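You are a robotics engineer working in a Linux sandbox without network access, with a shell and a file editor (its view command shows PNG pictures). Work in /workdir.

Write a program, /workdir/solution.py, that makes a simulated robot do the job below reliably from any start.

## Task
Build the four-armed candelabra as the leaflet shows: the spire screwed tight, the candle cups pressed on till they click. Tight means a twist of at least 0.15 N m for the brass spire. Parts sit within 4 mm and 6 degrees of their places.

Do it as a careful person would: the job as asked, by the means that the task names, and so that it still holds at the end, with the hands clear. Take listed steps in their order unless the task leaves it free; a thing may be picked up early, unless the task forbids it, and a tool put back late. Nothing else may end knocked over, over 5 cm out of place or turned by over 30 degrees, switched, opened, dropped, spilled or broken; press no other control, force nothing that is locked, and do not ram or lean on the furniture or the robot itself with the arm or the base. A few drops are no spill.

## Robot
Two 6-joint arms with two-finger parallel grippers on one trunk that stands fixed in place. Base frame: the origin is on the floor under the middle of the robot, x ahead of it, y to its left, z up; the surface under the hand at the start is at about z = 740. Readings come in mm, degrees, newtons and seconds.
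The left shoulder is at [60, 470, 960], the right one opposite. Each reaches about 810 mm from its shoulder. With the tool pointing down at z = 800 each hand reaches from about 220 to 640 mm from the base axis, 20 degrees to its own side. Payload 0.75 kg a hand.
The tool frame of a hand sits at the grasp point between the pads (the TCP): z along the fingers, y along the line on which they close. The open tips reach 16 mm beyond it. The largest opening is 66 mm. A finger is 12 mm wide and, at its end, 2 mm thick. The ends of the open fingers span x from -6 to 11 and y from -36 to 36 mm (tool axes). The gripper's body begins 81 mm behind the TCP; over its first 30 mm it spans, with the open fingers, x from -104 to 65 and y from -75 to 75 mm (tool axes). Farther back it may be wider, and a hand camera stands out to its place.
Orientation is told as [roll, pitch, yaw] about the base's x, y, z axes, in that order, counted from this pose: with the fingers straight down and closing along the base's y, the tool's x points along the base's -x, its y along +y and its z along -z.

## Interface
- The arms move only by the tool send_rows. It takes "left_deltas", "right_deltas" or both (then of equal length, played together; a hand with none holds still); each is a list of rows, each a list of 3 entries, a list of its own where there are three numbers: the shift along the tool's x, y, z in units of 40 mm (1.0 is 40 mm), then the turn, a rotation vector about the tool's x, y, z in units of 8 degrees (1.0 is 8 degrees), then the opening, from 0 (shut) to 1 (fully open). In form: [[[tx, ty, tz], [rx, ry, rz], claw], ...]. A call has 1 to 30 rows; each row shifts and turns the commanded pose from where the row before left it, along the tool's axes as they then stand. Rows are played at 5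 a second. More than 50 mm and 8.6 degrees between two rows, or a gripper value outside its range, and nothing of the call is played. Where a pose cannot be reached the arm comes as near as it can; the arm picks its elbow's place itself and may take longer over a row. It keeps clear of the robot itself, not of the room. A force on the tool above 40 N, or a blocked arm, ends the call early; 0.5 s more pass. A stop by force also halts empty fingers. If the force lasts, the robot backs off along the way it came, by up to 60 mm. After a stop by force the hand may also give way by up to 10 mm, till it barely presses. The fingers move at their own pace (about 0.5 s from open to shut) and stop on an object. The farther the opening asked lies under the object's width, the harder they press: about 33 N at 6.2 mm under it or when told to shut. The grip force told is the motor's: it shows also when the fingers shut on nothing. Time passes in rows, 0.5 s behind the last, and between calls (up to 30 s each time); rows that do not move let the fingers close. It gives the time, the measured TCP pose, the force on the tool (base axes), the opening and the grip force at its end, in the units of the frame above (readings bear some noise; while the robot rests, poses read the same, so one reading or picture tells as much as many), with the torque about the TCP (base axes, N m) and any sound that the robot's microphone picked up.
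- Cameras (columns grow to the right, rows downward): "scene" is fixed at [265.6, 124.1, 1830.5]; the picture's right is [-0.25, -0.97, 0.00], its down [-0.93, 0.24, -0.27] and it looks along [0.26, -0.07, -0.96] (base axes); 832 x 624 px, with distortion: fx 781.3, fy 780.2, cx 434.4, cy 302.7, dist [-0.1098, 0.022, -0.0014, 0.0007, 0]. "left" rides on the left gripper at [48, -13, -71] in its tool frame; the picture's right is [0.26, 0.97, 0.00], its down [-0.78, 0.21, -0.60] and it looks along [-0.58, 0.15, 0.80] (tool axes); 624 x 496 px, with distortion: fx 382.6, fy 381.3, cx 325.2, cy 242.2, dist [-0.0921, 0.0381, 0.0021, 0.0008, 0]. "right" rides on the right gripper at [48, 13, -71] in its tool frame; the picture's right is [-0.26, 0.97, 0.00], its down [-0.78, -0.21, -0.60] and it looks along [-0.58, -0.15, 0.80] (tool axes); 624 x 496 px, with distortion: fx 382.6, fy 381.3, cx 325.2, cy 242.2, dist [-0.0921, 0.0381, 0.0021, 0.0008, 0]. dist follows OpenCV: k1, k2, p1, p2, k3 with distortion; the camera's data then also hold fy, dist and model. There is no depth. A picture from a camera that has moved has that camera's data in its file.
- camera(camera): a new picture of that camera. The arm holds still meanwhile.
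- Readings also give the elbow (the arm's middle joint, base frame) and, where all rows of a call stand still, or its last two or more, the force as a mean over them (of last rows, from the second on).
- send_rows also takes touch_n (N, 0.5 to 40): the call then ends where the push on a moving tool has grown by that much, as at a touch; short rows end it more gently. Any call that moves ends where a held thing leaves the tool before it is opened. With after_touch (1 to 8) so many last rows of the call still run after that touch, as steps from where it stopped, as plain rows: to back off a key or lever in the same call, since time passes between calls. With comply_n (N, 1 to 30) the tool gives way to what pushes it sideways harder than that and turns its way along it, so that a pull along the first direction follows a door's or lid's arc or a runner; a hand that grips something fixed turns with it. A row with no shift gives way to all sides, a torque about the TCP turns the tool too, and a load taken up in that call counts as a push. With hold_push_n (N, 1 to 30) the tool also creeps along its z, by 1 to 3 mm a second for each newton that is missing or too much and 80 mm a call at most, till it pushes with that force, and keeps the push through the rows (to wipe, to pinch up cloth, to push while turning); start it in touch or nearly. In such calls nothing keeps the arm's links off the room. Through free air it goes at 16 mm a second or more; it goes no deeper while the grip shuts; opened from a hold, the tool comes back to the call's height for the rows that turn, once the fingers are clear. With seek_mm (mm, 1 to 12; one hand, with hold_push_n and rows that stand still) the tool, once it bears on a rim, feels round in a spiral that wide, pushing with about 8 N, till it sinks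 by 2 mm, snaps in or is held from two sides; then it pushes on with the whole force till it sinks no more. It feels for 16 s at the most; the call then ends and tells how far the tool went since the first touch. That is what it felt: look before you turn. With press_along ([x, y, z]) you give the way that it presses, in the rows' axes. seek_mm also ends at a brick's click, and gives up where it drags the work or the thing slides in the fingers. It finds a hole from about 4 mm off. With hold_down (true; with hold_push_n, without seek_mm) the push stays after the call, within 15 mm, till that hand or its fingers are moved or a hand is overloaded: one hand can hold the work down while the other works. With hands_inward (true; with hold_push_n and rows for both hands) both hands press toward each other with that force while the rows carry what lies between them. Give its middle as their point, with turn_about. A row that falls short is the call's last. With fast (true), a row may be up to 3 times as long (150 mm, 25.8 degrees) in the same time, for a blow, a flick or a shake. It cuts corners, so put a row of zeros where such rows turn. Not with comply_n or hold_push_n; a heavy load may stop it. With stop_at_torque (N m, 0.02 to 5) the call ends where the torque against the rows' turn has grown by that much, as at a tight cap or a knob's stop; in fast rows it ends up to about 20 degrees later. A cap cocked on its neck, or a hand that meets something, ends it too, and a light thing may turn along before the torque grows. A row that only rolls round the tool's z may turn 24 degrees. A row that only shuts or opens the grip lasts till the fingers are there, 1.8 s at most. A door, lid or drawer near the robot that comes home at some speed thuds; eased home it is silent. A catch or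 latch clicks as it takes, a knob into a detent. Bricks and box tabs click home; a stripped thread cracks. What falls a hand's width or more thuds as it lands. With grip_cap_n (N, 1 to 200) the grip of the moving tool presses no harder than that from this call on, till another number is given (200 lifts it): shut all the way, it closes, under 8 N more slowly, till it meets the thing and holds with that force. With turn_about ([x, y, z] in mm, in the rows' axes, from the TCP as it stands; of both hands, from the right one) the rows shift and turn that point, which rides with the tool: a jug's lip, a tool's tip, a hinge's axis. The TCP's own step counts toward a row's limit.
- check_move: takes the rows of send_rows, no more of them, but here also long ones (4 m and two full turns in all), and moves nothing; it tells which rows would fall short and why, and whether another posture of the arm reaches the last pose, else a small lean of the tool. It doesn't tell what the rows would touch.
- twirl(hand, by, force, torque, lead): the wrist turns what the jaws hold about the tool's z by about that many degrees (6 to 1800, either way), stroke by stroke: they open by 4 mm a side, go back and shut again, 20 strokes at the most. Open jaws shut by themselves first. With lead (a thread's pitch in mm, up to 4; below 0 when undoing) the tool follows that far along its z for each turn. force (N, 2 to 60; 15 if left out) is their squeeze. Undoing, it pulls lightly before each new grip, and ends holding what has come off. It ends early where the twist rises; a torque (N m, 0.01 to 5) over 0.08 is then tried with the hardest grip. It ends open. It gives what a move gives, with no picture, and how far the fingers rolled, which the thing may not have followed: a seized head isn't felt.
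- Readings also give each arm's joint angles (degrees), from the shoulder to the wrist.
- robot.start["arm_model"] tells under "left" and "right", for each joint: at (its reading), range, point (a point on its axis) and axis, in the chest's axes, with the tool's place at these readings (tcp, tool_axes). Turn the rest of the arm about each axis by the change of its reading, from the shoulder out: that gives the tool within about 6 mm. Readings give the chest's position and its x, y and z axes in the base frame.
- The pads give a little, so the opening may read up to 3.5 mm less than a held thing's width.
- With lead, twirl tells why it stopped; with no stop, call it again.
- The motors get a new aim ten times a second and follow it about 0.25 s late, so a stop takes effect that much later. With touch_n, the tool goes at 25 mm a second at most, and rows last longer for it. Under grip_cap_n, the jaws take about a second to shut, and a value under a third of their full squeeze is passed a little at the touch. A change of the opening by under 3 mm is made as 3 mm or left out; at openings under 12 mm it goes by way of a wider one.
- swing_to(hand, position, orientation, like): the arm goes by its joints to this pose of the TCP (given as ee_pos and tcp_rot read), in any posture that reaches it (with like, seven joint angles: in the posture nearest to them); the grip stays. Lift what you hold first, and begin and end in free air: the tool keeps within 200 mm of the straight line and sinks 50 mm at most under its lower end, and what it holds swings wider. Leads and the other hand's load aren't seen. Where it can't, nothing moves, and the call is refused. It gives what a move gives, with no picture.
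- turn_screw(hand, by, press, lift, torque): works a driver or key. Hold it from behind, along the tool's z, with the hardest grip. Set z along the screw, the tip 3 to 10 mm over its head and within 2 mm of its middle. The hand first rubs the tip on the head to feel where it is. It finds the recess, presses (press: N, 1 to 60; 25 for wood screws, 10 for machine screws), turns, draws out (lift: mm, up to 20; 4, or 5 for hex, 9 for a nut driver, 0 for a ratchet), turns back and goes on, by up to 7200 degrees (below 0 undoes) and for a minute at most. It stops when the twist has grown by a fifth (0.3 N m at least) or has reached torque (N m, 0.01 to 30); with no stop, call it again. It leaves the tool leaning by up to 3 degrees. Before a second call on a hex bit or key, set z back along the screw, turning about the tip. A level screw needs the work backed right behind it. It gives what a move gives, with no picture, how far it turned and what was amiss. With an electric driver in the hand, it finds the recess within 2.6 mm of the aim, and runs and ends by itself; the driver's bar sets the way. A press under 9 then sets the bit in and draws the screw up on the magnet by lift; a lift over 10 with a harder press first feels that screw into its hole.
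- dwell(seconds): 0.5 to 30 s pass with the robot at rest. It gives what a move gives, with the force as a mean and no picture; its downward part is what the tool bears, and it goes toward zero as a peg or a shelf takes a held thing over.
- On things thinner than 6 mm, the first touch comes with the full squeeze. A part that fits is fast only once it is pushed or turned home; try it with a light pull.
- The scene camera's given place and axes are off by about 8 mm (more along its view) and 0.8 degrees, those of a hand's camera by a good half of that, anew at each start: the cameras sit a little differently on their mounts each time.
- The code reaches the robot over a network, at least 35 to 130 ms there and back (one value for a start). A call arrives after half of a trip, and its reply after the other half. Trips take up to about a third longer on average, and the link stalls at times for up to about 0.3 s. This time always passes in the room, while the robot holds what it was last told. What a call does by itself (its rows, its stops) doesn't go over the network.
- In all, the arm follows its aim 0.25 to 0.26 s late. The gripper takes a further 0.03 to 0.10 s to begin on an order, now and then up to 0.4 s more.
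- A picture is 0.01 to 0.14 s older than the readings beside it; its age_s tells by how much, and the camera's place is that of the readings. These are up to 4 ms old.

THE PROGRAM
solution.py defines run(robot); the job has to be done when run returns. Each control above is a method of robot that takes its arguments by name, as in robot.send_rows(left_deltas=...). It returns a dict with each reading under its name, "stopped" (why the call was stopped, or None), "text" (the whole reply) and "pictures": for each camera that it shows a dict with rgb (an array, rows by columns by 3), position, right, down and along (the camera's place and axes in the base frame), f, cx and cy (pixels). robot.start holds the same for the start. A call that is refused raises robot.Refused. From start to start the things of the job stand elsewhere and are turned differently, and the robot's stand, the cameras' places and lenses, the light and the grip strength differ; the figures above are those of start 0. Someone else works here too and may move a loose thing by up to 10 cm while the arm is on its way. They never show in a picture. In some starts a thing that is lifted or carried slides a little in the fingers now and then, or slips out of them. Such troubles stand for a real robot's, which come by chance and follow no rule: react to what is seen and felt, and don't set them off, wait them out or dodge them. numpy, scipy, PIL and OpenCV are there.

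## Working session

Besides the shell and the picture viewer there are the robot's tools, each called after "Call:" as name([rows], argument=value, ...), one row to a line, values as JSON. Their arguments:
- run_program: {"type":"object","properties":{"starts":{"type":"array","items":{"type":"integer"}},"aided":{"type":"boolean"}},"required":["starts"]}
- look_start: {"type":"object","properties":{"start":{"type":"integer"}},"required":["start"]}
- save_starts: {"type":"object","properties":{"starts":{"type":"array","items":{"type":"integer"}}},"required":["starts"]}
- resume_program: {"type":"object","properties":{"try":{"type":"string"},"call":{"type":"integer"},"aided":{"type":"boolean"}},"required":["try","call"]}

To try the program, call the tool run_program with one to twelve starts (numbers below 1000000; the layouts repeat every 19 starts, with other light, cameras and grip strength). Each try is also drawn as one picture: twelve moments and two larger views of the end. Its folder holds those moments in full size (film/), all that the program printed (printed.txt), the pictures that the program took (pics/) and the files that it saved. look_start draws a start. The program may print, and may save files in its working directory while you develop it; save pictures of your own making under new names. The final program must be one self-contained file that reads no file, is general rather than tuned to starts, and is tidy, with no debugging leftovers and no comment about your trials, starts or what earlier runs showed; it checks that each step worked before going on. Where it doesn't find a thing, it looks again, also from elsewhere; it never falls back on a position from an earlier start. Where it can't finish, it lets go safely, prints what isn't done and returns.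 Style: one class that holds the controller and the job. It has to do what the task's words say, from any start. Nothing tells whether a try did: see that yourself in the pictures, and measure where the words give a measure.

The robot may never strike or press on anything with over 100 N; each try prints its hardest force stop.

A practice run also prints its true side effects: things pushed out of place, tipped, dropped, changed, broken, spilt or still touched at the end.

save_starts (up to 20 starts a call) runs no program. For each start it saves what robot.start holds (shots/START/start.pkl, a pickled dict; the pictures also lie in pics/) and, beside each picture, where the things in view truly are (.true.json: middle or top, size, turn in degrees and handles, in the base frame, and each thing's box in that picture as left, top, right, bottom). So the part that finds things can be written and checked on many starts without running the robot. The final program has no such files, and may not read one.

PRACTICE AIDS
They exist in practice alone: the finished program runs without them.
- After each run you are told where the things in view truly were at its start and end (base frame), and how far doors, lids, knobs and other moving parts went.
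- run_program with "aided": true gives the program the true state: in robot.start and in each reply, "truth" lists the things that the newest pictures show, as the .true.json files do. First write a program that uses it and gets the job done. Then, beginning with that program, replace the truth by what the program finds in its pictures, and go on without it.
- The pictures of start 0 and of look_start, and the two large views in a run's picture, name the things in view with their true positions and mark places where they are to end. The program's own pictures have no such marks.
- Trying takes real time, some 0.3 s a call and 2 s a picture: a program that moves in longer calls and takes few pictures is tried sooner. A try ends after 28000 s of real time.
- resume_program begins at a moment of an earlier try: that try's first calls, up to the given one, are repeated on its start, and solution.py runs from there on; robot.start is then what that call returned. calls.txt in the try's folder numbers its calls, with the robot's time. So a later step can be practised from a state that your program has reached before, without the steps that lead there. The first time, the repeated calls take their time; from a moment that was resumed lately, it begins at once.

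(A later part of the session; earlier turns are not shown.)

```bash
cd /workdir; sed -n 262,512p src/o_job.py
```

```text
        """Draws the held part along this way. Where it jams, it is put back and let go."""
        part, start = self.arms[hand].held, self.tool(hand)
        self.moved(hand, self.glide(hand, shift(*way) @ start, pace, free=False))
        if (self.tool(hand) - start)[:3, 3] @ unit(way) < norm(way) - 14:
            self.moved(hand, self.glide(hand, start, free=False))
            self.let_go(hand)
            self.lose(part, "has jammed")

    def lift(self, hand):
        self.draw(hand, LIFT * UP, 7)
        self.inspect(hand)

    def back_off(self, hand):
        """Opens the fingers and draws them back."""
        tool = self.tool(hand)
        self.relax(hand)
        self.grip(hand, self.arms[hand].release)
        self.moved(hand, self.glide(hand, tool @ shift(0, 0, -HOVER), 7, free=False))

    def let_go(self, hand):
        arm = self.arms[hand]
        arm.held.pose, arm.held, arm.load = self.tool(hand) @ arm.grip, None, 0.0
        self.back_off(hand)

    def set_down(self, hand, pose):
        """Sets the held part down in this pose, on the table or in the rack. A grip that took it from there before was futile."""
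        arm = self.arms[hand]
        part = arm.held
        if part.kind == "arm" and pose[2, 2] > 0.99 and norm(pose[:2, 3] - self.rack.pose[:2, 3]) < 80:
            pose = self.put_on(hand, pose, TENON, [self.rack]) @ turn(1, DROOP)
        else:
            self.travel(hand, shift(0, 0, LIFT - 10) @ pose @ invert(arm.grip))
            self.check_slip(hand, self.inspect(hand))
            tool = nearest_like(part.kind, pose, part.pose) @ invert(arm.grip)
            self.moved(hand, self.glide(hand, shift(0, 0, 8) @ tool, 8))
            self.moved(hand, self.glide(hand, shift(0, 0, -2.5) @ tool, 3, free=False))
            pose = rested(part.kind, self.tool(hand) @ arm.grip, self.tray)
        part.futile += [grip for before, grip in part.takes if drift(part.kind, pose, before) < 25]
        self.let_go(hand)
        part.pose = pose

    def put_aside(self, hand):
        part = self.arms[hand].held
        move = self.plan_aside(part)
        if not move:
            raise RuntimeError(f"the {part.kind} cannot be set down")
        self.set_down(hand, move.end)
        if not move.steady:
            self.forget(part)

    def shove(self, part, hand, tool, slide):
        """Comes down behind a part and pushes it along the table, till the stroke ends or the part jams."""
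        self.moved(hand, self.glide(hand, shift(0, 0, 28) @ tool))
        self.settle(hand, shift(0, 0, 28) @ tool, 1.5, 1)
        self.forget(part, EVERYTHING)
        for share in np.linspace(0, 1, int(norm(slide) / 25) + 2):
            goal = shift(*share * slide) @ tool
            self.moved(hand, self.glide(hand, goal, 6, free=False))
            if norm(self.tool(hand)[:3, 3] - goal[:3, 3]) > 10:
                break
        part.pose = shift(*share * slide) @ part.pose
        self.moved(hand, self.glide(hand, shift(0, 0, HOVER) @ self.tool(hand), 7, free=False))

    def push_nearer(self, part):
        """Pushes a part toward a shoulder with the fingertips; tells whether there was a way to."""
        stroke = self.plan_push(part)
        if stroke:
            hand, tool, slide = stroke
            self.travel(hand, shift(0, 0, HOVER) @ tool)
            self.grip(hand, PUSHING_GAP)
            self.shove(part, hand, tool, slide)
        return bool(stroke)

    def rake_nearer(self, part):
        """Sweeps a part beyond the fingers' reach toward a shoulder with a scroll arm; tells whether there was a way to."""
        move = self.plan_rake(part, [p for p in self.loose("arm") if p is not part and not self.covered(p)])
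        if not move:
            return False
        rake = move.rake
        hand = self.take(rake, move, lambda: self.plan_rake(part, [rake]))
        self.lift(hand)
        move = self.plan_rake(part, [rake])
        if not move:
            raise RuntimeError(f"the scroll arm, as it is held, does not reach behind the {part.kind}")
        self.travel(hand, shift(0, 0, HOVER) @ move.end @ move.grasp)
        self.check_slip(hand, self.inspect(hand))
        self.shove(part, hand, move.end @ invert(self.arms[hand].grip), move.slide)
        return True

    # ------------------------------------------------------------ putting a part on its seat

    def sight(self, hand, seat, slide, hosts):
        """Measures the held part and the mouth of its seat (a pose on the first host) with both hands' cameras.

        Returns the goal: the seat as it lies to the hand."""
        arm, views = self.arms[hand], [self.snap(hand), self.snap(OTHER[hand])]
        self.check_slip(hand, self.regard(hand, views))
        held = self.held_belief(hand)
        self.follow_work(views, hosts, [held])
        frame, cover = hosts[0].pose, cover_of(self.standing())
        mouth = seat @ shift(0, 0, 0 if arm.held.kind == "arm" else slide)
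        shape = solid([cropped(moved(SHAPES[p.kind], invert(frame) @ p.pose), mouth[:3, 3], MOUTH_RANGE) for p in hosts],
                      rod=hosts[0].kind == "foot")
        near = belief(shape, frame, (2, 2, 1.5, 0.015, 0.015, 0.015), frame @ mouth)
        fit([near, held], views, (5, 3, 2, 1.5, 1), cover[norm(cover - near.pivot[:3, 3]) > MOUTH_RANGE + 6], [0.2, 1.5], 300)
        arm.grip = invert(self.tool(hand)) @ held.pose
        if SEATS[arm.held.kind][0] == "arm" and near.support < 1.25 * LEAST_SUPPORT and near.count > 40:
            self.doubt_scroll_arm(near.pivot[:3, 3])
        return near.pose @ seat if SHAPES[arm.held.kind].folds else nearest_like(arm.held.kind, near.pose @ seat, held.pose)

    def doubt_scroll_arm(self, pin):
        """Has the scroll arm whose pin should be at this place checked again, as if it had just been put on."""
        part = min((p for p in self.built if p.kind == "arm"), key=lambda p: norm((p.pose @ shift(PIN, 0, 0))[:3, 3] - pin))
        self.built = [p for p in self.built if p is not part]
        self.await_check(part, part.seat)
        raise RuntimeError("the pin of a scroll arm is not seen")

    def height_over(self, hand, goal):
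        """Where the held part's leading end is, in the axes of its goal."""
        arm = self.arms[hand]
        end = shift(0, 0, -TENON * (arm.held.kind == "arm"))
        return (invert(goal @ end) @ self.tool(hand) @ arm.grip @ end)[:3, 3]

    def watch(self, hand, goal, slide, eyes):
        """Brings the other hand's camera to where it sees the seat's mouth, from another side than these eyes."""
        arm, helper = self.arms[hand], OTHER[hand]
        way = goal @ shift(0, 0, np.linspace(0, slide, 4)) @ invert(arm.grip)
        blocks = [b for tool in [*way, way[0] @ shift(0, 0, -HOVER)] for b in arm_blocks(hand, inverse(hand, tool), OPEN)[:7]]
        mouth = carry(goal, lattice([-5, 5], [-5, 5], np.array([-3, 4, 11]) + (0 if arm.held.kind == "arm" else slide)))
        places = self.viewpoints(helper, mouth, eyes + [self.eye(hand, self.tool(hand))] * 2, heights=(8, 20, 35),
                                 avoid=[block_obstacle(*b) for b in blocks if np.isfinite(b[1]).all()])
        any(self.go(helper, q) for q in places)
        eyes.append(self.eye(helper, self.tool(helper)))

    def cross_sight(self, hand, seat, slide, hosts, eyes):
        """Sights the seat from a second side too, as one eye misjudges distance. Returns the seat, mended for that eye."""
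        goal = self.sight(hand, seat, slide, hosts)
        self.watch(hand, goal, slide, eyes)
        first = goal[:3, :3] @ self.height_over(hand, goal)
        goal = self.sight(hand, seat, slide, hosts)
        rays, second = unit(np.array(eyes[-2:]) - goal[:3, 3]), goal[:3, :3] @ self.height_over(hand, goal)
        depths = np.linalg.solve(rays @ rays.T + 0.04 * np.eye(2), rays @ (first - second))
        return invert(hosts[0].pose) @ shift(*-depths[1] * rays[1]) @ hosts[0].pose @ seat

    def enter(self, hand, seat, slide, hosts):
        """Pecks lightly at the seat's mouth with the held part, straight or, after a miss, circling.

        Returns the goal, and whether the part is seen to be in."""
        arm = self.arms[hand]
        for peck in range(3):
            for _ in range(3):
                goal = self.sight(hand, seat, slide, hosts)
                near = norm(self.height_over(hand, goal) - [0, 0, slide + 4.5]) < 3
                self.settle(hand, goal @ shift(0, 0, slide + 4.5) @ invert(arm.grip))
                self.moved(hand, None)
                if near:
                    break
            tool = goal @ shift(0, 0, slide - PECK) @ invert(arm.grip)
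            pace, sway = (0.4, 2.0) if peck or arm.held.failures % 2 else (3.0, 0.0)
            self.moved(hand, self.glide(hand, tool, pace, free=False, sway=sway))
            goal = self.sight(hand, seat, slide, hosts)
            x, y, z = self.height_over(hand, goal)
            if z < slide - min(PECK, slide - PROUD.get(arm.held.kind, 0)) / 2 and np.hypot(x, y) < 3.5:
                return goal, True
            self.withdraw(hand, goal, slide + 5)
        return goal, False

    def withdraw(self, hand, goal, height):
        """Draws the held part up along its seat's axis, to this height at least."""
        self.draw(hand, max(height - self.height_over(hand, goal)[2], 4) * goal[:3, 2], 6)

    def slide_on(self, hand, goal, slide):
        """Lowers the held part along its seat's axis, feeling about where it catches."""
        arm, caught = self.arms[hand], 0
        proud = PROUD.get(arm.held.kind, 0)
        while caught < 9:
            height = self.height_over(hand, goal)[2]
            aim = max(height - (5 if caught else 9 if height > slide - 22 else 36), proud - 3)
            angle, reach = 2.4 * caught, np.interp(caught, [1, 2, 8], [0, 1, 2.2])
            twist = rad(dict(hub=1.8, arm=0.7).get(arm.held.kind, 0) * caught) * (-1) ** caught
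            target = goal @ shift(reach * np.cos(angle), reach * np.sin(angle), aim) @ turn(2, twist)
            self.moved(hand, self.glide(hand, target @ invert(arm.grip), 3 if height - aim < 10 else 6, free=False))
            reached = self.height_over(hand, goal)[2]
            if reached < proud + max(2.5, slide / 10) and aim < proud + 1:
                break
            caught = caught + 1 if reached > aim + 2.5 else 0

    def press(self, hand, goal):
        """Presses the held cup down, harder and harder, till it clicks or gives way."""
        arm = self.arms[hand]
        for force in range(7, 22, 3):
            tool = goal @ shift(0, 0, PROUD["cup"] - 3) @ invert(arm.grip)
            stopped, (x, y, z) = self.push(hand, tool, -force * goal[:3, 2]), self.height_over(hand, goal)
            if stopped or arm.held.fast or np.hypot(x, y) > 6 or z < -9:
                break
        self.relax(hand)
        self.moved(hand, None)

    def is_on(self, hand, goal, slide):
        """Whether the held part is so far down its seat that it stays there when it is let go."""
        part = self.arms[hand].held
        if part.kind == "cup" and part.fast:
            return True
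        self.regard(hand, [self.snap(hand), self.snap(OTHER[hand])])
        x, y, z = self.height_over(hand, goal)
        return np.hypot(x, y) < 8 and z < max(0.4 * slide, min(slide - 1, 15))

    def drive_home(self, hand, goal, slide):
        """Takes the held part down its seat, and a cup on till it clicks."""
        self.slide_on(hand, goal, slide)
        if not self.arms[hand].held.fast and self.arms[hand].held.kind == "cup":
            self.press(hand, goal)

    def put_on(self, hand, goal, slide, hosts):
        """Slides the held part onto its seat, while the other hand watches from the side. Returns where it went."""
        arm, seat, eyes = self.arms[hand], invert(hosts[0].pose) @ goal, []
        part = arm.held
        self.travel(hand, goal @ shift(0, 0, slide + 12) @ invert(arm.grip))
        try:
            for attempt in range(2):
                self.watch(hand, goal, slide, eyes)
                tricky = attempt or part.failures or part.kind == "arm"
                aim = self.cross_sight(hand, seat, slide, hosts, eyes) if tricky else seat
                goal, entered = self.enter(hand, aim, slide, hosts)
                if entered:
                    self.drive_home(hand, goal, slide)
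                    if self.is_on(hand, goal, slide):
                        return goal
                self.withdraw(hand, goal, slide + 12)
        except RuntimeError:
            if arm.held and self.is_on(hand, goal, slide):
                return goal
            if arm.held:
                part.failures += 1
                self.withdraw(hand, goal, slide + 16)
            raise
        part.failures, arm.firm = part.failures + 1, False
        raise RuntimeError(f"the {part.kind} does not go on")

    def twist(self, hand):
        """The torque that is read against a clockwise roll of the tool, friction included."""
        return -np.dot(self.reply[hand + "_ft_torque"], self.tool(hand)[:3, 2])

    def screw(self, hand, goal):
        """Turns the spire, which the hand holds on the rod's tip, stroke by stroke till it is tight.

        Long strokes run it down till the twist rises. Short ones then tighten it as far as the pads hold."""
        arm, friction, snug, firm = self.arms[hand], [], False, 0
        height, spire = np.clip(self.height_over(hand, goal)[2], 0, THREAD), arm.held
        spire.pose, arm.held, arm.load = goal @ shift(0, 0, height), None, 0.0
        try:
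```

```bash
cd /workdir; cat src/m_ctl.py; cat dev/z22.py; cat dev/z20.py; cat dev/harness.py
```

```text
# ---------------------------------------------------------------- the controller and the job

PARK = rad([0, -20, 100, 0, 80, 0])
SURVEY = rad([[21, -6, 103, 10, 92, 12], [-16, -18, 131, 78, 62, 68], [-8, 9, 90, 64, 40, 105],
              [10, 42, 39, 42, 84, 101], [43, 23, 74, 23, 40, 59], [35, 43, 29, -21, 81, -92],
              [44, 32, 49, -44, 104, -92], [76, 18, 84, -64, 77, -117], [65, 0, 114, -74, 86, -46]])
# Per arm: joint offsets, wrist backlash, then the camera's shift and turn on its mount.
ARM_SPREAD = np.r_[rad([2, 1.5, 1.5, 3, 2, 2, 0.15, 0.15]), [5.0] * 3, rad([0.4] * 3)]
SCENE_SPREAD = np.r_[[12.0] * 3, rad([1.0] * 3)]
# A joint rests off its command by sag (per N m of load) and, against its motion, by friction.
SAG = rad([0, 0.17, 0.15, 0.5, 0.7, 0.5])
COMPLIANCE = rad([0.72, 0.3, 0.28, 1.0, 1.2, 3.0])
FRICTION, LOAD_FRICTION = rad([0.26, 0.10, 0.13, 0.08, 0.08, 0.15]), rad([0, 0.096, 0.096, 0, 0, 0])
# How far a held part may be from where it is thought to be, along and about the tool's axes.
GRIP_SPREAD = np.array([2, 0.5, 2, 0.04, 0.12, 0.04])
# How much is in doubt about where things are, and how many steps may pass without a part being built in.
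NOTHING, SOMETHING, EVERYTHING, PATIENCE = 0, 1, 2, 36


class CandelabraBuilder:
    """Controls the two arms and builds the candelabra.

    A step that does not work out raises RuntimeError; build then goes on from the state in which it has left things."""

    def __init__(self, robot):
        self.robot, self.reply = robot, robot.start
        self.arms = {}
        for hand in HANDS:
            q = read_joints(self.reply, hand)
            mount = invert(read_pose(self.reply, hand)) @ told_camera_pose(robot.start["pictures"][hand])
            self.arms[hand] = SimpleNamespace(
                q=q, command=q - SAG * gravity_torque(hand, q), mount=mount, errors=np.zeros(len(ARM_SPREAD)),
                lag=np.zeros((2, 6)), usual_lag=np.zeros((2, 6)), rows=np.inf, opening=OPEN, held=None, grip=None, load=0.0)
        self.scene_errors = np.zeros(6)
        self.casts, self.sample_views = dict.fromkeys(HANDS + ("scene",), (0.0, 0.0)), {}
        self.tray = self.leaflet = self.rack = self.site = self.pending = None
        self.furniture, self.parts, self.built = [], [], []
        self.doubt, self.patience, self.faults = NOTHING, PATIENCE, []
        self.chance = np.random.default_rng(0)

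    # ------------------------------------------------------------ readings

    def call(self, control, **arguments):
        self.reply = getattr(self.robot, control)(**arguments)
        self.listen(self.reply)
        for hand, arm in self.arms.items():
            arm.q = read_joints(self.reply, hand)
        return self.reply

    def listen(self, reply):
        """A click tells that the cup in the hand has gone home."""
        for arm in self.arms.values():
            if arm.held and arm.held.kind == "cup" and any(sound in str(reply.get("heard")) for sound in ("snap", "click")):
                arm.held.fast = True
        return reply

    def joint_error(self, hand, q, errors=None):
        """By how much the links lie off the motors' angles q."""
        errors = self.arms[hand].errors if errors is None else errors
        play = np.tanh(gravity_torque(hand, q) / 0.05) * np.r_[0, 0, 0, errors[6:8], 0]
        return errors[:6] + play

    def joints(self, hand):
        return self.arms[hand].q + self.joint_error(hand, self.arms[hand].q)

    def tool(self, hand):
        return forward(hand, self.joints(hand))

    def mount(self, hand, errors=None):
        arm = self.arms[hand]
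        return nudged(arm.mount, (arm.errors if errors is None else errors)[8:])

    def gap(self, hand):
        return self.reply[hand + "_finger_gap"]

    def snap(self, camera):
        """A new picture with its calibrated camera."""
        picture = self.listen(self.robot.camera(camera=camera))["pictures"][camera]
        lens = np.array([[picture["f"], 0, picture["cx"]], [0, picture["fy"], picture["cy"]], [0, 0, 1.0]])
        told = told_camera_pose(picture)
        if camera in HANDS:
            arm = self.arms[camera]
            crept = inverse(camera, told @ invert(arm.mount))
            arm.q = crept if np.abs(crept - arm.q).max() < rad(2) else arm.q
        view = SimpleNamespace(camera=camera, rgb=picture["rgb"], lens=lens, dist=np.array(picture["dist"], float), told=told,
                               motors={h: self.arms[h].q for h in HANDS}, gaps={h: self.gap(h) for h in HANDS}, maps=[])
        self.sample_views[camera] = view
        return self.locate(view)

    def locate(self, view):
        view.joints = {h: q + self.joint_error(h, q) for h, q in view.motors.items()}
        view.tools = {h: forward(h, q) for h, q in view.joints.items()}
        view.pose = (nudged(view.told, self.scene_errors) if view.camera == "scene"
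                     else view.tools[view.camera] @ self.mount(view.camera))
        view.cast = self.casts[view.camera]
        view.blocks = [b for h in HANDS for b in arm_blocks(h, view.joints[h], view.gaps[h])[:2 if h == view.camera else 8]]
        view.blocks.append((LEDGE_BLOCK, np.eye(4)))
        return view

    # ------------------------------------------------------------ motion

    def rest_error(self, hand, q, rising):
        """Where joints come to rest, from their command, after rising or falling to q."""
        torque, lag = gravity_torque(hand, q, self.arms[hand].load), self.arms[hand].lag
        friction = FRICTION + LOAD_FRICTION * np.abs(torque)
        return SAG * torque + np.where(rising, lag[1] - friction, lag[0] + friction)

    def rows_to(self, hand, commands):
        """Rows that take the commanded pose through these joint commands."""
        arm, rows = self.arms[hand], []
        for goal in commands:
            start, whole = arm.command, step_between(forward(hand, arm.command), forward(hand, goal))
            pieces = int(max(norm(whole[:3]) / 46, norm(whole[3:]) / rad(8.2))) + 1
            poses = forward(hand, np.linspace(start, goal, pieces + 1))
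            for a, b in zip(poses, poses[1:]):
                step = step_between(np.eye(4), invert(a) @ b)
                rows.append([(step[:3] / 40).tolist(), (step[3:] / rad(8)).tolist(), arm.opening / OPEN])
            arm.command = goal
        return rows

    def play(self, hand, rows, **options):
        """Plays rows; tells why, if they end early. The command is then taken anew from where the arm stands."""
        arm = self.arms[hand]
        arm.rows += len(rows)
        for first in range(0, len(rows), 30):
            reply = self.call("send_rows", **{hand + "_deltas": rows[first:first + 30]}, **options)
            stopped = reply["stopped"] or "out of reach" in reply["text"] and "a row fell short"
            if stopped:
                arm.command = arm.q - SAG * gravity_torque(hand, arm.q, arm.load)
                arm.rows = self.arms[OTHER[hand]].rows = np.inf
                return stopped
        return None

    def anchor(self, hand):
        """Makes the robot's commanded pose the one reckoned here again, after a stop or after many rows."""
        arm = self.arms[hand]
        if arm.rows > 80 and not arm.held and np.minimum(arm.command - JOINT_MIN, JOINT_MAX - arm.command).min() > rad(8):
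            tool = forward(hand, arm.command)
            angles = Rotation.from_matrix(tool[:3, :3] @ FINGERS_DOWN).as_euler("xyz", degrees=True)
            with suppress(self.robot.Refused):
                reply = self.call("swing_to", hand=hand, position=tool[:3, 3].tolist(), orientation=angles.tolist(),
                                  like=np.insert(np.degrees(arm.command), 2, 0).tolist())
                arm.rows = np.inf if reply["stopped"] else 0

    def follow(self, hand, path, free=True, opening=None):
        """Takes the links through these joint angles, each joint led by its friction, and the fingers then to the opening."""
        arm = self.arms[hand]
        path = np.atleast_2d(path)
        path = path - self.joint_error(hand, path)
        at, error, commands = arm.q, arm.q - arm.command, []
        driven, rising = np.zeros(6, bool), np.zeros(6, bool)
        far = np.abs(path - arm.q).max(0) > rad(6)
        arm.lag = np.where(far, arm.usual_lag, arm.lag)
        for q in path:
            moves = np.abs(q - at) > rad([0.015, 0.015, 0.02, 0.05, 0.04, 0.12])
            rising, driven = np.where(moves, q > at, rising), driven | moves
            error, at = np.where(driven, self.rest_error(hand, q, rising), error), np.where(moves, q, at)
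            commands.append(at - error)
        rows = self.rows_to(hand, commands)
        arm.opening = opening or arm.opening
        stopped = self.play(hand, rows + self.rows_to(hand, commands[-1:] * 2))
        if free and not stopped:
            surprise = np.where(driven, np.clip(arm.q - at, -rad(0.8), rad(0.8)), 0)
            side = (rising.astype(int), np.arange(6))
            arm.lag[side] += 0.5 * surprise
            arm.usual_lag[side] += 0.3 * far * (arm.lag[side] - arm.usual_lag[side])
        return stopped

    def glide(self, hand, goal, pace=12.0, free=True, sway=0.0):
        """Moves the tool along a straight line by pace mm a row; with sway, in a level spiral that wide round the line."""
        start = self.tool(hand)
        step = step_between(start, goal)
        count = int(max(norm(step[:3]) / pace, norm(step[3:]) / rad(5))) + 1
        shares = np.linspace(0, 1, count + 1)[1:]
        reach, angle = sway * np.sin(np.pi * shares**1.3), rad(40) * np.arange(count) + self.chance.uniform(0, 2 * np.pi)
        path = inverse(hand, shift(reach * np.cos(angle), reach * np.sin(angle), 0) @ [nudged(start, step * s) for s in shares])
        if not np.isfinite(path).all() or np.abs(np.diff(path, axis=0, prepend=[self.joints(hand)])).max() > 0.6:
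            raise RuntimeError("a straight move is out of reach")
        return self.follow(hand, path, free)

    def relax(self, hand):
        """Takes the strain off the joints, so that the arm neither creeps nor springs away."""
        arm = self.arms[hand]
        neutral = (self.rest_error(hand, arm.q, True) + self.rest_error(hand, arm.q, False)) / 2
        self.play(hand, self.rows_to(hand, [arm.q - neutral]))

    def push(self, hand, tool, force):
        """Sets the command so far beyond this pose of the tool that the fingertips press there with this force (N, base axes)."""
        q = inverse(hand, tool)
        q -= self.joint_error(hand, q)
        torque = jacobian(hand, q)[:3].T @ force / 1000
        rising, falling = self.rest_error(hand, q, True), self.rest_error(hand, q, False)
        command = q - (rising + falling + (rising - falling) * np.tanh(torque / 0.3)) / 2 + COMPLIANCE * torque
        return self.play(hand, self.rows_to(hand, [*np.linspace(self.arms[hand].command, command, 4)[1:], command, command]))

    def roll(self, hand, angle, pace=23.0, **options):
        """Rolls the tool round its z till the last joint has this angle, by pace degrees a row."""
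        arm = self.arms[hand]
        change = np.degrees(angle - SIDE[hand] * arm.command[5])
        count = int(abs(change) / pace) + 1
        arm.command = np.r_[arm.command[:5], SIDE[hand] * angle]
        rows = [[[0, 0, 0], [0, 0, by / 8], arm.opening / OPEN] for by in [change / count] * count + [0, 0]]
        return self.play(hand, rows, **options)

    def settle(self, hand, goal, within=1.0, tries=3):
        """Corrects the tool till it is that near to the goal; returns how near it came."""
        for attempt in range(tries + 1):
            step = step_between(self.tool(hand), goal)
            miss = max(norm(step[:3]), 40 * norm(step[3:]))
            if miss < within or attempt == tries or self.glide(hand, goal):
                return miss

    def sweep(self, hand, corners):
        """Goes by the joints through these postures, easing in and out. An empty hand opens at the end."""
        self.anchor(hand)
        route = np.vstack([self.joints(hand), corners])
        fine = np.concatenate([np.linspace(a, b, 40, endpoint=False) for a, b in zip(route, route[1:])] + [route[-1:]])
        poses = forward(hand, fine)
        steps = np.array([step_between(a, b) for a, b in zip(poses, poses[1:])])
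        cost = np.max([norm(steps[:, :3]) / 42, norm(steps[:, 3:]) / rad(7.8),
                       np.abs(np.diff(fine, axis=0)).max(1) / rad(9)], 0)
        along = np.r_[0, np.cumsum(cost + 1e-9)]
        ease = min(0.45, along[-1] / 3)
        marks = np.r_[np.linspace(ease, along[-1] - ease, int(along[-1] - 2 * ease) + 2), along[-1]]
        path = np.column_stack([np.interp(marks, along, fine[:, j]) for j in range(6)])
        return self.follow(hand, path, opening=None if self.arms[hand].held else OPEN)

    # ------------------------------------------------------------ calibration

    def calibrate(self, views):
        """Finds the joints' offsets and the cameras' true places from marks that the views share. Returns the marks."""
        size = len(ARM_SPREAD)
        share = {"left": slice(0, size), "right": slice(size, 2 * size), "scene": slice(2 * size, None)}

        def camera_at(view, errors):
            if view.camera == "scene":
                return nudged(view.told, errors)
            hand, q = view.camera, view.motors[view.camera]
            return forward(hand, q + self.joint_error(hand, q, errors)) @ self.mount(hand, errors)

        found, marks = adjust_bundle(views, lambda errors: np.array([camera_at(v, errors[share[v.camera]]) for v in views]),
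                                     np.r_[ARM_SPREAD, ARM_SPREAD, SCENE_SPREAD])
        for hand in HANDS:
            self.arms[hand].errors = found[share[hand]]
        self.scene_errors = found[share["scene"]]
        self.casts = {camera: colour_cast([v for v in views if v.camera == camera]) for camera in share}
        for view in views:
            self.locate(view)
        return marks
from z20 import *
import sys
if sys.argv[1]=='pan':
    b,p=setup(yaw=-99,centre=(331,0),skip=0); b.parts=[q for q in b.parts if q is not p]; pan=b.loose('pan')[0]
    for at in [(314,-101),(274,-74),(350,-100),(300,-130)]:
      for dz in (-2,-1,0,1.5):
        pan.pose=shift(0,0,dz)@rested('pan',shift(*at,750)@turn(0,np.pi),b.tray); out=[]
        for rough in(False,True):
            m=b.plan_take(pan,b.room(pan),rough); out.append(m and (m.hand,round(m.score,1),tilt(pan.pose@m.grasp),round(float(over_floor(b.tray,hand_points(pan.pose@m.grasp,m.opening)).min()),1),round(m.width,1)))
        print(at,dz,out,flush=True)
    print(FINGER_SLICES, [len(grasps('pan',r)) for r in (False,True)])
else:
    b=make(24); foot=b.loose('foot')[0]; foot.pose=b.site; b.built.append(foot)
    for k in('stem','hub','knop'):
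        p=b.loose(k)[0]; p.pose=b.seats(k)[0]; b.built.append(p)
    arms=b.loose('arm'); print([a.pose[:3,3].round() for a in arms]); 
    for a in arms:
        if a.pose[2,2]<.9 and a.pose[1,3]>280: a.pose=b.rack.pose@shift(0,75,0)@turn(2,np.pi)
    p=b.loose('spire')[0]
    for at,yaw in(((668,349),-152),((668,349),28),((668,349),-62),((668,349),118),((668,349),90),((668,349),-90)):
        p.pose=rested('spire',shift(*at,750)@turn(2,rad(yaw))@turn(1,rad(95))@shift(*-SHAPES['spire'].middle),b.tray); out=[]
        for room in(b.furniture,b.room(p)):
          for rough in(False,True):
            m=b.plan_take(p,room,rough); out.append(m and (m.hand[0],round(m.score,1),tilt(p.pose@m.grasp),m.grasp[:3,3].round()))
        s=b.plan_push(p); print(at,yaw,is_far(p),out,'push',s and s[2].round(),flush=True)
from sim import *
import sys
def setup(yaw=165,at=(290,-183),turned=-180,face=90,centre=(325,-3),skip=75):
    b=make(30); foot=b.loose('foot')[0]; foot.pose=facing(b.site[:3,2],np.array([np.cos(rad(yaw)),np.sin(rad(yaw)),0]),np.r_[centre,b.site[2,3]]); b.built.append(foot)
    for k in('stem','hub','knop','spire'):
        p=b.loose(k)[0]; p.pose=b.seats(k)[0]; p.fast=True; b.built.append(p)
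    for s in b.seats('arm'):
        if abs((np.degrees(np.arctan2(s[1,0],s[0,0]))-skip+180)%360-180)>30: p=b.loose('arm')[0]; p.pose=s; b.built.append(p)
    p=b.loose('arm')[0]; p.pose=rested('arm',shift(*at,750)@turn(2,rad(turned))@turn(0,rad(face))@shift(*-SHAPES['arm'].middle),b.tray)
    return b,p
if __name__=='__main__':
  for face in(90,-90):
    b,p=setup(face=face); seat=b.open_seats('arm'); print('pose',p.pose[:3,3],p.pose[:3,2],len(seat))
    for regrasp in(False,True):
        t=time.time(); m=b.plan_move(p,seat[0][None],34,regrasp=regrasp)
        print(regrasp,m and (m.hand,round(m.score,2),m.goal,m.grasp[:3,3],tilt(p.pose@m.grasp),m.end[:3,3],m.end[:3,2]),f'{time.time()-t:.1f}')
    if m:
      for axis in range(3):
        for ang in(-5,5):
            a=b.arms[m.hand]; P=shift(PAD_MIDDLE,0,8); a.grip=P@turn(axis,rad(ang))@invert(P)@invert(m.grasp); a.width,a.release,a.firm,a.held=m.width,m.opening,True,p
            old=p.pose; p.pose=shift(0,0,40)@old@m.grasp@a.grip; n=b.plan_move(p,seat[0][None],34); d=b.plan_move(p,seat[0][None],34,regrasp=False); p.pose=old; a.held=None
            print('   slip',axis,ang,n and (round(n.score,2),n.goal,n.end[:3,3],n.end[:3,2]),'direct',d and round(d.score,2))


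Trouble=RuntimeError
import pickle, time, os, traceback, glob
np.set_printoptions(precision=1, suppress=True, linewidth=200)
cv2.setNumThreads(1)
LOG=open('log.txt','a',buffering=1)
def log(*a): print(*a,file=LOG)
FITS=[]
_fit=fit
def fit(beliefs,*a,**k):
    before=[b.pose for b in beliefs]; r=_fit(beliefs,*a,**k); FITS.append((beliefs,before)); del FITS[:-12]; return r
def _overlay(v,items,centre,radius,size=330):
    c,d=project(v,centre[None]); r=min(radius*v.lens[0,0]/max(d[0],30),330); s=size/2/r; M=np.array([[s,0,size/2-s*c[0,0]],[0,s,size/2-s*c[0,1]]])
    im=cv2.warpAffine(np.ascontiguousarray(v.rgb[...,::-1]),M,(size,size),flags=cv2.INTER_CUBIC)
    for (sh,T),col in zip(items,((0,0,255),(255,255,0),(0,255,0))):
        P,A,O=outline(sh,carry(invert(T),v.pose[None,:3,3])[0],int(150*max(1,sh.reach/radius)**1.5)); P=carry(T,P)
        if len(P):
            for p in project(v,P[in_sight(v,P)])[0]@M[:,:2].T+M[:,2]: cv2.circle(im,(int(p[0]*16),int(p[1]*16)),14,col,-1,cv2.LINE_AA,4)
    return im
def sd(a,b): d=step_between(a,b); return f'{d[:3]}{np.degrees(d[3:])}'
def tilt(T): return round(float(np.degrees(np.arccos(-T[2,2]))))
class Dev(CandelabraBuilder):
    def __init__(self, robot):
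        for h in HANDS: robot.start['pictures'].setdefault(h,dict(along=[0,0,1.],right=[1.,0,0],position=[0,0,0]))
        self.all_views=[]; self.calls=[]; self.t0=time.time(); self.ncall=0; self.nfig=0; super().__init__(robot); os.makedirs('fig',exist_ok=True)
    def say(self,*a): log(f'[{self.ncall}]',*a)
    def fig(self,label,views,items,centre,radius):
        if not views: return
        im=np.hstack([_overlay(v,items,centre,radius) for v in views[-3:]]); self.nfig+=1
        cv2.putText(im,f'{self.ncall} {label}',(4,16),0,.55,(255,255,255),2); cv2.imwrite(f'fig/{self.ncall:04d}_{self.nfig:03d}_{label}.jpg',im)
    def call(self, control, **a):
        self.ncall+=1; r=super().call(control, **a)
        self.calls.append((self.ncall,control,{k:v for k,v in a.items() if 'deltas' not in k},{k:v for k,v in r.items() if k not in('pictures','truth')},{h:(x.q,x.command) for h,x in self.arms.items()}))
        if r['stopped']: self.say('   STOP',control,r['stopped'])
        for k in r:
            if 'sound' in k or 'hear' in k: self.say('   SOUND',r[k])
        return r
    def snap(self, camera):
        self.ncall+=1; v=super().snap(camera); v.ncall=self.ncall; w=copy(v); w.rgb=w.blocks=None; w.maps=[]; self.all_views.append(w); return v
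    def calibrate(self,views):
        r=super().calibrate(views); self.say('calib',len(r)); return r
    def refit(self,part,views):
        before=part.pose; merits=[]; global judge; j=judge
        def spy(*a,**k): r=j(*a,**k); merits.append(round(float(r.merit),2)); return r
        judge=spy
        try: return super().refit(part,views)
        finally:
            judge=j; sh=SHAPES[part.kind]; self.say('  refit',part.kind,merits,sd(before@shift(*sh.middle),part.pose@shift(*sh.middle)),f'low {over_floor(self.tray,carry(part.pose,sh.cloud[:,:3])).min():.1f}')
            self.keep(part.kind,part.pose,views,'refit'); self.fig('refit_'+part.kind,views,[(sh,part.pose)],carry(part.pose,sh.middle[None])[0],sh.reach*1.3)
    def take(self,part,move,plan):
        self.say('take',part.kind,part.pose[:3,3].round(),move.hand,'tilt',tilt(part.pose@move.grasp),'at',move.grasp[:3,3].round(),f'w {move.width:.1f} score {move.score:.1f}','seat' if getattr(move,'goal',0) is not None else 'rest',f't={time.time()-self.t0:.0f}')
        h=super().take(part,move,plan); self.say(f'  gripped {self.gap(h):.1f}'); return h
    def regard(self,h,views):
        a=self.arms[h]; g=a.grip; global fit; f=fit; sup=[]
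        def spy(*x,**k): r=f(*x,**k); sup.append(r); return r
        fit=spy
        try: r=super().regard(h,views)
        finally: fit=f
        b=[s for s in sup if s.pose is a.held.pose][0]; P=shift(PAD_MIDDLE,0,8)
        self.say(f'  held {a.held.kind} gap {self.gap(h):.1f} moved {r:.1f} sup {sup[0].support:.2f}/{sup[0].count} max {max(s.support for s in sup):.2f}','' if b is sup[0] else f'SWITCH {b.support:.2f}/{b.count}',sd(P,a.grip@invert(g)@P))
        if len(views)==1 or r>4: self.fig('held_'+a.held.kind,b.views,[(b.shape,b.pose)],carry(b.pose,b.shape.middle[None])[0],b.shape.reach*1.3)
        return r
    def push(self,h,tool,F):
        r=super().push(h,tool,F); self.say(f'   push {norm(F):.0f}',(self.tool(h)-tool)[:3,3],self.reply.get(h+'_mean force'),self.gap(h)); return r
    def anchor(self,h):
        q,n=self.arms[h].q,self.ncall; super().anchor(h)
        if n!=self.ncall:
            d=step_between(forward(h,q),forward(h,self.arms[h].q))
            if norm(d[:3])>4: self.say('   anchor',h,d[:3],np.degrees(self.arms[h].q-q))
    def shove(self,part,h,tool,slide):
        self.say('SHOVE',part.kind,part.pose[:3,3].round(),h,slide,tilt(tool)); return super().shove(part,h,tool,slide)
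    def enter(self,h,goal,slide,hosts):
        g,ok=super().enter(h,goal,slide,hosts); self.say('  ENTERED' if ok else '  NOT ENTERED'); return g,ok
    def cross_sight(self,h,seat,slide,hosts,eyes):
        r=super().cross_sight(h,seat,slide,hosts,eyes); c=(hosts[0].pose@seat)[:3,3]; a,b=unit(np.array(eyes[-2:])-c)
        self.say('  CROSS',(invert(seat)@r)[:3,3],f'angle {np.degrees(np.arccos(np.clip(a@b,-1,1))):.0f} dist',norm(np.array(eyes[-2:])-c)); return r
    def withdraw(self,h,goal,height):
        self.say('  WITHDRAW',height); return super().withdraw(h,goal,height)
    def is_on(self,h,goal,slide):
        r=super().is_on(h,goal,slide); self.say('  HOME' if r else '  NOT HOME',self.height_over(h,goal)); return r
    def close_on(self,part,move):
        if part is self.pending: self.say('RETAKE',part.kind,move.hand,tilt(part.pose@move.grasp),move.grasp[:3,3].round())
        return super().close_on(part,move)
    def take_stock(self):
        self.say('STOCK',self.doubt); return super().take_stock()
    def search_seats(self,views):
        p=self.pending; super().search_seats(views)
        if self.pending is not p: self.say('FOUND ON SEAT',self.pending.kind,sd(self.built[0].pose@self.pending.seat,self.pending.pose))
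    def search(self,views,*a):
        before=[(p,p.sure) for p in self.parts]; t=time.process_time(); r=super().search(views,*a)
        new=[p for p in self.parts if p.sure and not any(p is q and s for q,s in before)]
        self.say('search',len(views),a[:1],f'{time.process_time()-t:.0f}s',*[f'{p.kind}{p.pose[:3,3].round().astype(int)}' for p in new],'missing',{k:c for k,c in self.missing().items() if c})
        if len(new)<6:
            for p in new: sh=SHAPES[p.kind]; self.fig('found_'+p.kind,best_views(views,sh,p.pose,3),[(sh,p.pose)],carry(p.pose,sh.middle[None])[0],sh.reach*1.6)
        return r
    def attempt(self,step,*a):
        try: step(*a)
        except Exception as t:
            self.troubles+=1; self.say('TROUBLE',t,'|',' '.join(f.name for f in traceback.extract_tb(t.__traceback__)[1:]))
            if type(t) is not Trouble: log(traceback.format_exc())
        if self.site is not None: self.save()
        if self.stop_when(self): raise SystemExit
    troubles=0
    stop_when=staticmethod(lambda b:False)
    def stand_foot(self):
        try: super().stand_foot()
        finally:
            f=[p for p in self.parts if p.kind=='foot'][0]; self.say('foot',sd(nearest_like('foot',self.site,f.pose),f.pose),len(self.built),*[f'sup {x[0][0].support:.2f} {sd(np.eye(4),x[0][0].motion)}' for x in FITS[-1:]])
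    def let_go(self,h):
        self.say(f'  let go gap {self.gap(h):.1f}'); super().let_go(h)
    def follow_work(self,views,parts,others=()):
        n=5 if any(p.kind=='hub' for p in parts) else 2; start=parts[0].pose
        try: return super().follow_work(views,parts,others)
        finally:
            fs=[f[0][0] for f in FITS[-n:]]; i=int(np.argmax([f.support*c for f,c in zip(fs,(1.1,1,.92,.92,.92))])); b=self.work=fs[i]
            self.say('  work sup',*[f'{f.support:.2f}' for f in fs],f'n {b.count}',['','PUSHED','TURNED','TURNED','TURNED'][i],sd(start,b.pose),'slack',*[(a.pose-v.pose)[:3,3] for a,v in zip(b.views[1:],views[1:])])
    def sight(self,hand,goal,slide,hosts):
        g=super().sight(hand,goal,slide,hosts); s,h=FITS[-1][0]; a=self.arms[hand]
        self.say(f'  sight seat {s.support:.2f}/{s.count}',sd(np.eye(4),s.motion),f'held {h.support:.2f}/{h.count}',sd(np.eye(4),h.motion),'at',self.height_over(hand,g)-[0,0,slide])
        self.keep(a.held.kind,h.pose,s.views,'sight'); self.fig('sight_'+a.held.kind,s.views,[(s.shape,s.pose),(h.shape,h.pose)],s.pivot[:3,3]+[0,0,6],40); return g
    def slide_on(self,hand,goal,slide):
        self.trace=(hand,goal); self.steps=[self.height_over(hand,goal)]
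        try: return super().slide_on(hand,goal,slide)
        finally: self.trace=None; self.say('  slide',slide,*self.steps)
    trace=None
    def glide(self,hand,*a,**k):
        r=super().glide(hand,*a,**k)
        if self.trace and self.arms[hand].held: self.steps.append(self.height_over(*self.trace))
        return r
    def measure_seat(self,part,views):
        r=super().measure_seat(part,views); w=self.work; s=max([f[0][0] for f in FITS[-3:]],key=lambda b:b.support); self.say('  SEATED',part.kind,f'{r:.1f} sup {s.support:.2f}/{s.count} fill {filled(s.shape,s.pose,s.views,cover_of(self.built[:-1]),PAINT[part.kind]):.2f}',sd(nearest_like(part.kind,self.built[0].pose@part.seat,part.pose),part.pose))
        self.keep(part.kind,s.pose,s.views,'seated'); self.fig('seated_'+part.kind,s.views,[(w.shape,w.pose),(s.shape,s.pose)],carry(s.pose,s.shape.middle[None])[0],max(45,s.shape.reach*1.3)); return r
    def set_down(self,hand,pose):
        self.say('  set down',pose[:3,3].round(),'tool',tilt(pose@invert(self.arms[hand].grip)),'lean',180-tilt(pose)); return super().set_down(hand,pose)
    KEEP=('arms','scene_errors','casts','sample_views','tray','leaflet','rack','site','parts','built','ncall','doubt','pending','patience','faults')
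    def save(self):
        small={}
        for c,v in self.sample_views.items(): w=small[c]=copy(v); w.maps=[]; w.blocks=None; w.rgb=np.broadcast_to(np.uint8(0),v.rgb.shape).copy()[:,:,:0]
        pickle.dump({k:getattr(self,k) for k in self.KEEP}|dict(sample_views=small),open(f'state_{self.ncall}.pkl','wb'))
    def restore(self,run,call):
        self.__dict__.update(pickle.load(open(glob.glob(f'/workdir/runs/{run}*/state_{call}.pkl')[0],'rb'))); self.furniture=furniture(self.tray,self.leaflet)
        for a in self.arms.values(): a.load=getattr(a,'load',0.0)
        for p in self.parts: p.pose=facing(p.pose[:3,2],p.pose[:3,0],p.pose[:3,3])
        self.call('dwell',seconds=.5)
    def twist(self,h):
        r=super().twist(h); self.twists.append(round(float(r),2)); return r
    def screw(self,h,goal):
        self.twists=[]
        try: return super().screw(h,goal)
        finally: self.say('  twists',*self.twists)
    def note(self,*a): self.say('   ',*[np.round(x,2) if isinstance(x,(list,float)) else [l for l in x.split('\n') if not l.startswith(('left_','right_','chest','time','right joints','left joints'))] if isinstance(x,str) else x for x in a])
    sets=None
    def keep(self,kind,pose,views,tag):
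        if self.sets is not None:
            vs=[copy(v) for v in views]
            for v in vs: v.maps=[]
            self.sets.append((kind,pose,vs,tag,self.ncall,[(p.kind,p.pose) for p in self.standing()]))
    def truth(self,name):
        t=self.robot.camera(camera='scene').get('truth') or []; self.ncall+=1
        return [(np.round(x['centre'],1).tolist(),x.get('yaw'),x.get('tilt')) for x in t if name in x['name']]
    def dump(self, name='log.pkl'):
        if self.sets: pickle.dump(self.sets,open('sets.pkl','wb'))
        pickle.dump(dict(views=self.all_views,calls=self.calls,arms=self.arms,scene=self.scene_errors,casts=self.casts),open(name,'wb'))

def drive(robot,prepare=None,stop=None,sets=False,cls=None):
    b=(cls or Dev)(robot)
    if sets: b.sets=[]
    if stop: b.stop_when=stop
    try:
        if prepare: prepare(b)
        b.build()
    except SystemExit: pass
    except Exception: log(traceback.format_exc())
    finally: b.say(f'END built {len(b.built)} faults {b.faults} t={time.time()-b.t0:.0f} cpu={time.process_time():.0f}'); b.dump()
```

```bash
cd /workdir; cat src/c_sparts.py; grep -n "def rested" -A25 src/e_find.py; grep -n "FINGER" src/*.py | head; cat dev/mk.sh; ls runs* tries* 2>/dev/null | tail -30; ls
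```

```text
SOCKET, PIN, TENON = 29.0, 72.0, 22.0
QUARTERS = turn(2, np.arange(4) * np.pi / 2)
TRAY_HALF, FELT, RIM = np.array([120.3, 360.3]), 12.0, 7.2
RACK_PLACE, RACK_HOLES, DROOP = shift(-10, 250, 46), (-75, -25, 25, 75), rad(2)
PEGS = [(85, -140 - 60 * i, 3, 12) for i in range(4)] + [(95, 90, 3, 12), (90, 150, 4, 12), (75, 235, 4, 14), (80, 320, 4, 14)] \
    + [(x, y, 6, 15) for x in (-80, 5) for y in (-190, -280)]


def make_tray():
    (x, y), pegs = TRAY_HALF, [turned([r, 0, r, h, 0, h], (x, y, FELT)) for x, y, r, h in PEGS]
    rims = [bar((x - RIM, -y, 0), (x, y, FELT), 2), bar((-x, y - RIM, 0), (x, y, FELT), 2)]
    return solid(rims + [moved(rim, QUARTERS[2]) for rim in rims] + pegs + [moved(SHAPES["rack"], RACK_PLACE)])


def make_shapes():
    def hole(x, y, z, half):
        return turned([half + 1, z, half, z, half, z - 1], (x, y, 0), square=True)

    def bush(x, radius, height, half):
        return [turned([0, 0, radius, 0, radius, height, 0, height], (x, 0, 0)), hole(x, 0, height, half),
                moved(hole(x, 0, 0, half), turn(0, np.pi))]

    socket = bush(SOCKET, 9.4, 26.7, 4.2) + [bar((12, -3, 6), (20.5, 3, 22.5))]
    return dict(
        rack=solid([bar((-12, -95, -32), (12, 95, 0), 1.2)] + [hole(0, y, 0, 4.4) for y in RACK_HOLES], folds=2),
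        foot=solid([turned([0, 0, 62.5, 0, 62.5, 6, 61.5, 8.5, 55, 11, 45, 18, 28, 25, 15.5, 29.5, 15.3, 34, 0, 34]),
                    turned([3.5, 34, 3.5, 164, 2.4, 171], square=True), turned([3, 169, 3, 186, 0, 186])], folds=4, rod=True),
        stem=solid([turned([5, 1, 5, 0, 14, 0, 14.3, 3, 10.8, 5.8, 10.1, 9.7, 15.3, 15, 18, 21.3, 18.7, 27.7, 17, 34.8, 12.9, 45.8,
                            9.8, 55, 9.8, 59, 12.6, 63.5, 13.4, 66, 5, 66, 5, 65])], folds=0),
        hub=solid(bush(0, 12.4, 40, 3.7) + [moved(piece, quarter) for quarter in QUARTERS for piece in socket], folds=4),
        knop=solid([turned([4.9, 1, 4.9, 0, 12, 0, 12, 3, 9.7, 5.5, 13.2, 12, 14.3, 17, 13.2, 22, 9.7, 28.5, 12, 31, 12, 34,
                            4.9, 34, 4.9, 33])], folds=0),
        spire=solid([turned([3.4, 1, 3.4, 0, 11.2, 0, 11.2, 14, 6.3, 19.7, 9.3, 26.3, 8.5, 29, 4.2, 36, 2.9, 46, 0.7, 58, 0, 58])],
                    folds=0),
        arm=solid([turned([0, -22, 3.1, -22, 4, -20.5, 4, 0], square=True),
                   turned([0, 0, 7, 0, 7, 3.5, 6.5, 5.5, 6.5, 20.4, 4.4, 25, 1.5, 27.7, 0, 27.7]),
                   tube([6, 14.8, 16, 18.1, 25, 14.1, 30.1, 6.6, 33.9, -2, 41.2, -11.6, 52, -15, 62.4, -11.2, 69.5, -3.7, 72, 4.7], 3.5),
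                   turned([3.5, 4.7, 6.7, 9, 6.8, 20, 9.4, 24, 9.4, 24.6, 3.5, 24.6, 3.5, 42, 1.3, 45.4, 0, 45.4], (PIN, 0, 0))],
                  folds=1),
        pan=solid([turned([4.3, 1, 4.3, 0, 10, 0, 18, 3, 24.1, 8.5, 24.1, 9, 18, 5, 7.9, 3, 7.9, 10, 4.3, 10, 4.3, 9])], folds=0),
        cup=solid([turned([4.5, 1, 4.5, 0, 8.8, 0, 8.8, 3.6, 6.9, 7, 7.6, 12.2, 12.4, 16.5, 12.7, 33.3, 15.6, 37.3, 15.6, 38, 11.6, 38,
                           10.3, 33, 10, 19, 0, 19])], folds=0))
176:def rested(kind, pose, tray):
177-    """The pose moved up or down onto the floor."""
178-    return shift(0, 0, -np.percentile(over_floor(tray, carry(pose, SHAPES[kind].cloud[:, :3])), 0.3)) @ pose
179-
180-
181-def look_alikes(part):
182-    """Poses at which a part looks much the same as at its own."""
183-    if part.kind == "foot":
184-        return part.pose @ turn(2, rad([0, 22.5, 45, 67.5]))
185-    waist = shift(0, 0, dict(hub=13.4, pan=9, knop=17, stem=30, cup=25).get(part.kind, 0))
186-    return [part.pose] + [part.pose @ waist @ turn(0, np.pi) @ invert(waist)] * bool(waist[2, 3])
187-
188-
189-def find_parts(views, wanted, volume, low, known, tray, least_merit):
190-    """Looks for so many parts of each kind in the volume, apart from the known ones."""
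191-    found = []
192-    for part in known:
193-        carve(volume, low, SHAPES[part.kind], part.pose, 9 if part.kind == "foot" else 4)
194-    for kinds, effort, least in [(("foot", "knop"), 5, 0.7), (wanted, 4, 0.75), (wanted, 16, 0.7), (wanted, 40, 0)]:
195-        missing = {kind: wanted.get(kind, 0) - sum(p.kind == kind for p in found) for kind in kinds}
196-        cover, pool = cover_of(known + found), []
197-        for kind in (kind for kind in kinds if missing[kind]):
198-            guesses = propose(kind, PAINT[kind] * volume, low, effort + 3 * missing[kind])
199-            spans = (12, 8, 5, 3) if kind == "foot" else (5, 3)
200-            rough = sorted((judge(kind, pose, views, cover, tray, spans, 70) for pose in guesses), key=lambda p: -p.merit)
201-            fine = [judge(kind, pose, views, cover, tray) for p in rough[:effort // 4 + 2 * missing[kind]] for pose in look_alikes(p)]
src/a_kin.py:90:FINGERS_DOWN = np.diag([-1.0, 1.0, -1.0])
src/a_kin.py:146:    return pose_of(spin @ FINGERS_DOWN, reply[hand + "_ee_pos"])
src/d_fit.py:20:FINGER_SLICES = np.array([[15.5, -1.5, 8, 0, 2.2], [-35, -22, 22, 3.5, 25], [-52, -29, 30, 5, 28], [-75, -23, 23, 5, 31]])
src/d_fit.py:21:FINGERS = block(*FINGER_SLICES), block(*FINGER_SLICES * [1, 1, 1, -1, -1])
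src/d_fit.py:32:    return [(f, tool @ shift(0, side * gap / 2, 0)) for f, side in zip(FINGERS, (1, -1))] + [(b, tool) for b in GRIPPER]
src/f_room.py:67:    finger = surface(FINGERS[0])
src/f_room.py:122:    low, high, slant = (np.interp(z, FINGER_SLICES[::-1, 0], FINGER_SLICES[::-1, i]) for i in (1, 2, 3))
src/m_ctl.py:141:            angles = Rotation.from_matrix(tool[:3, :3] @ FINGERS_DOWN).as_euler("xyz", degrees=True)
#!/bin/bash
cd /workdir; cat src/[a-y]_*.py > dev/core.py
if [ -n "$1" ]; then (echo 'import os; os.environ["OPENBLAS_NUM_THREADS"]="1"'; cat dev/core.py dev/harness.py "$@") > solution.py; else cat dev/core.py src/z_run.py > solution.py; fi
python3 -m py_compile solution.py
041_start207
041_start208
041_start209
041_start210
041_start211
041_start212
041_start213
041_start214
041_start215
041_start216
042_start217
042_start218
042_start219
042_start220
042_start221
042_start222
042_start223
042_start224
042_start225
042_start226
043_start227
043_start228
043_start229
043_start230
043_start231
043_start232
043_start233
043_start234
043_start235
043_start236
__pycache__
dev
pics
runs
shots
solution.py
src
start0
surv
view
```

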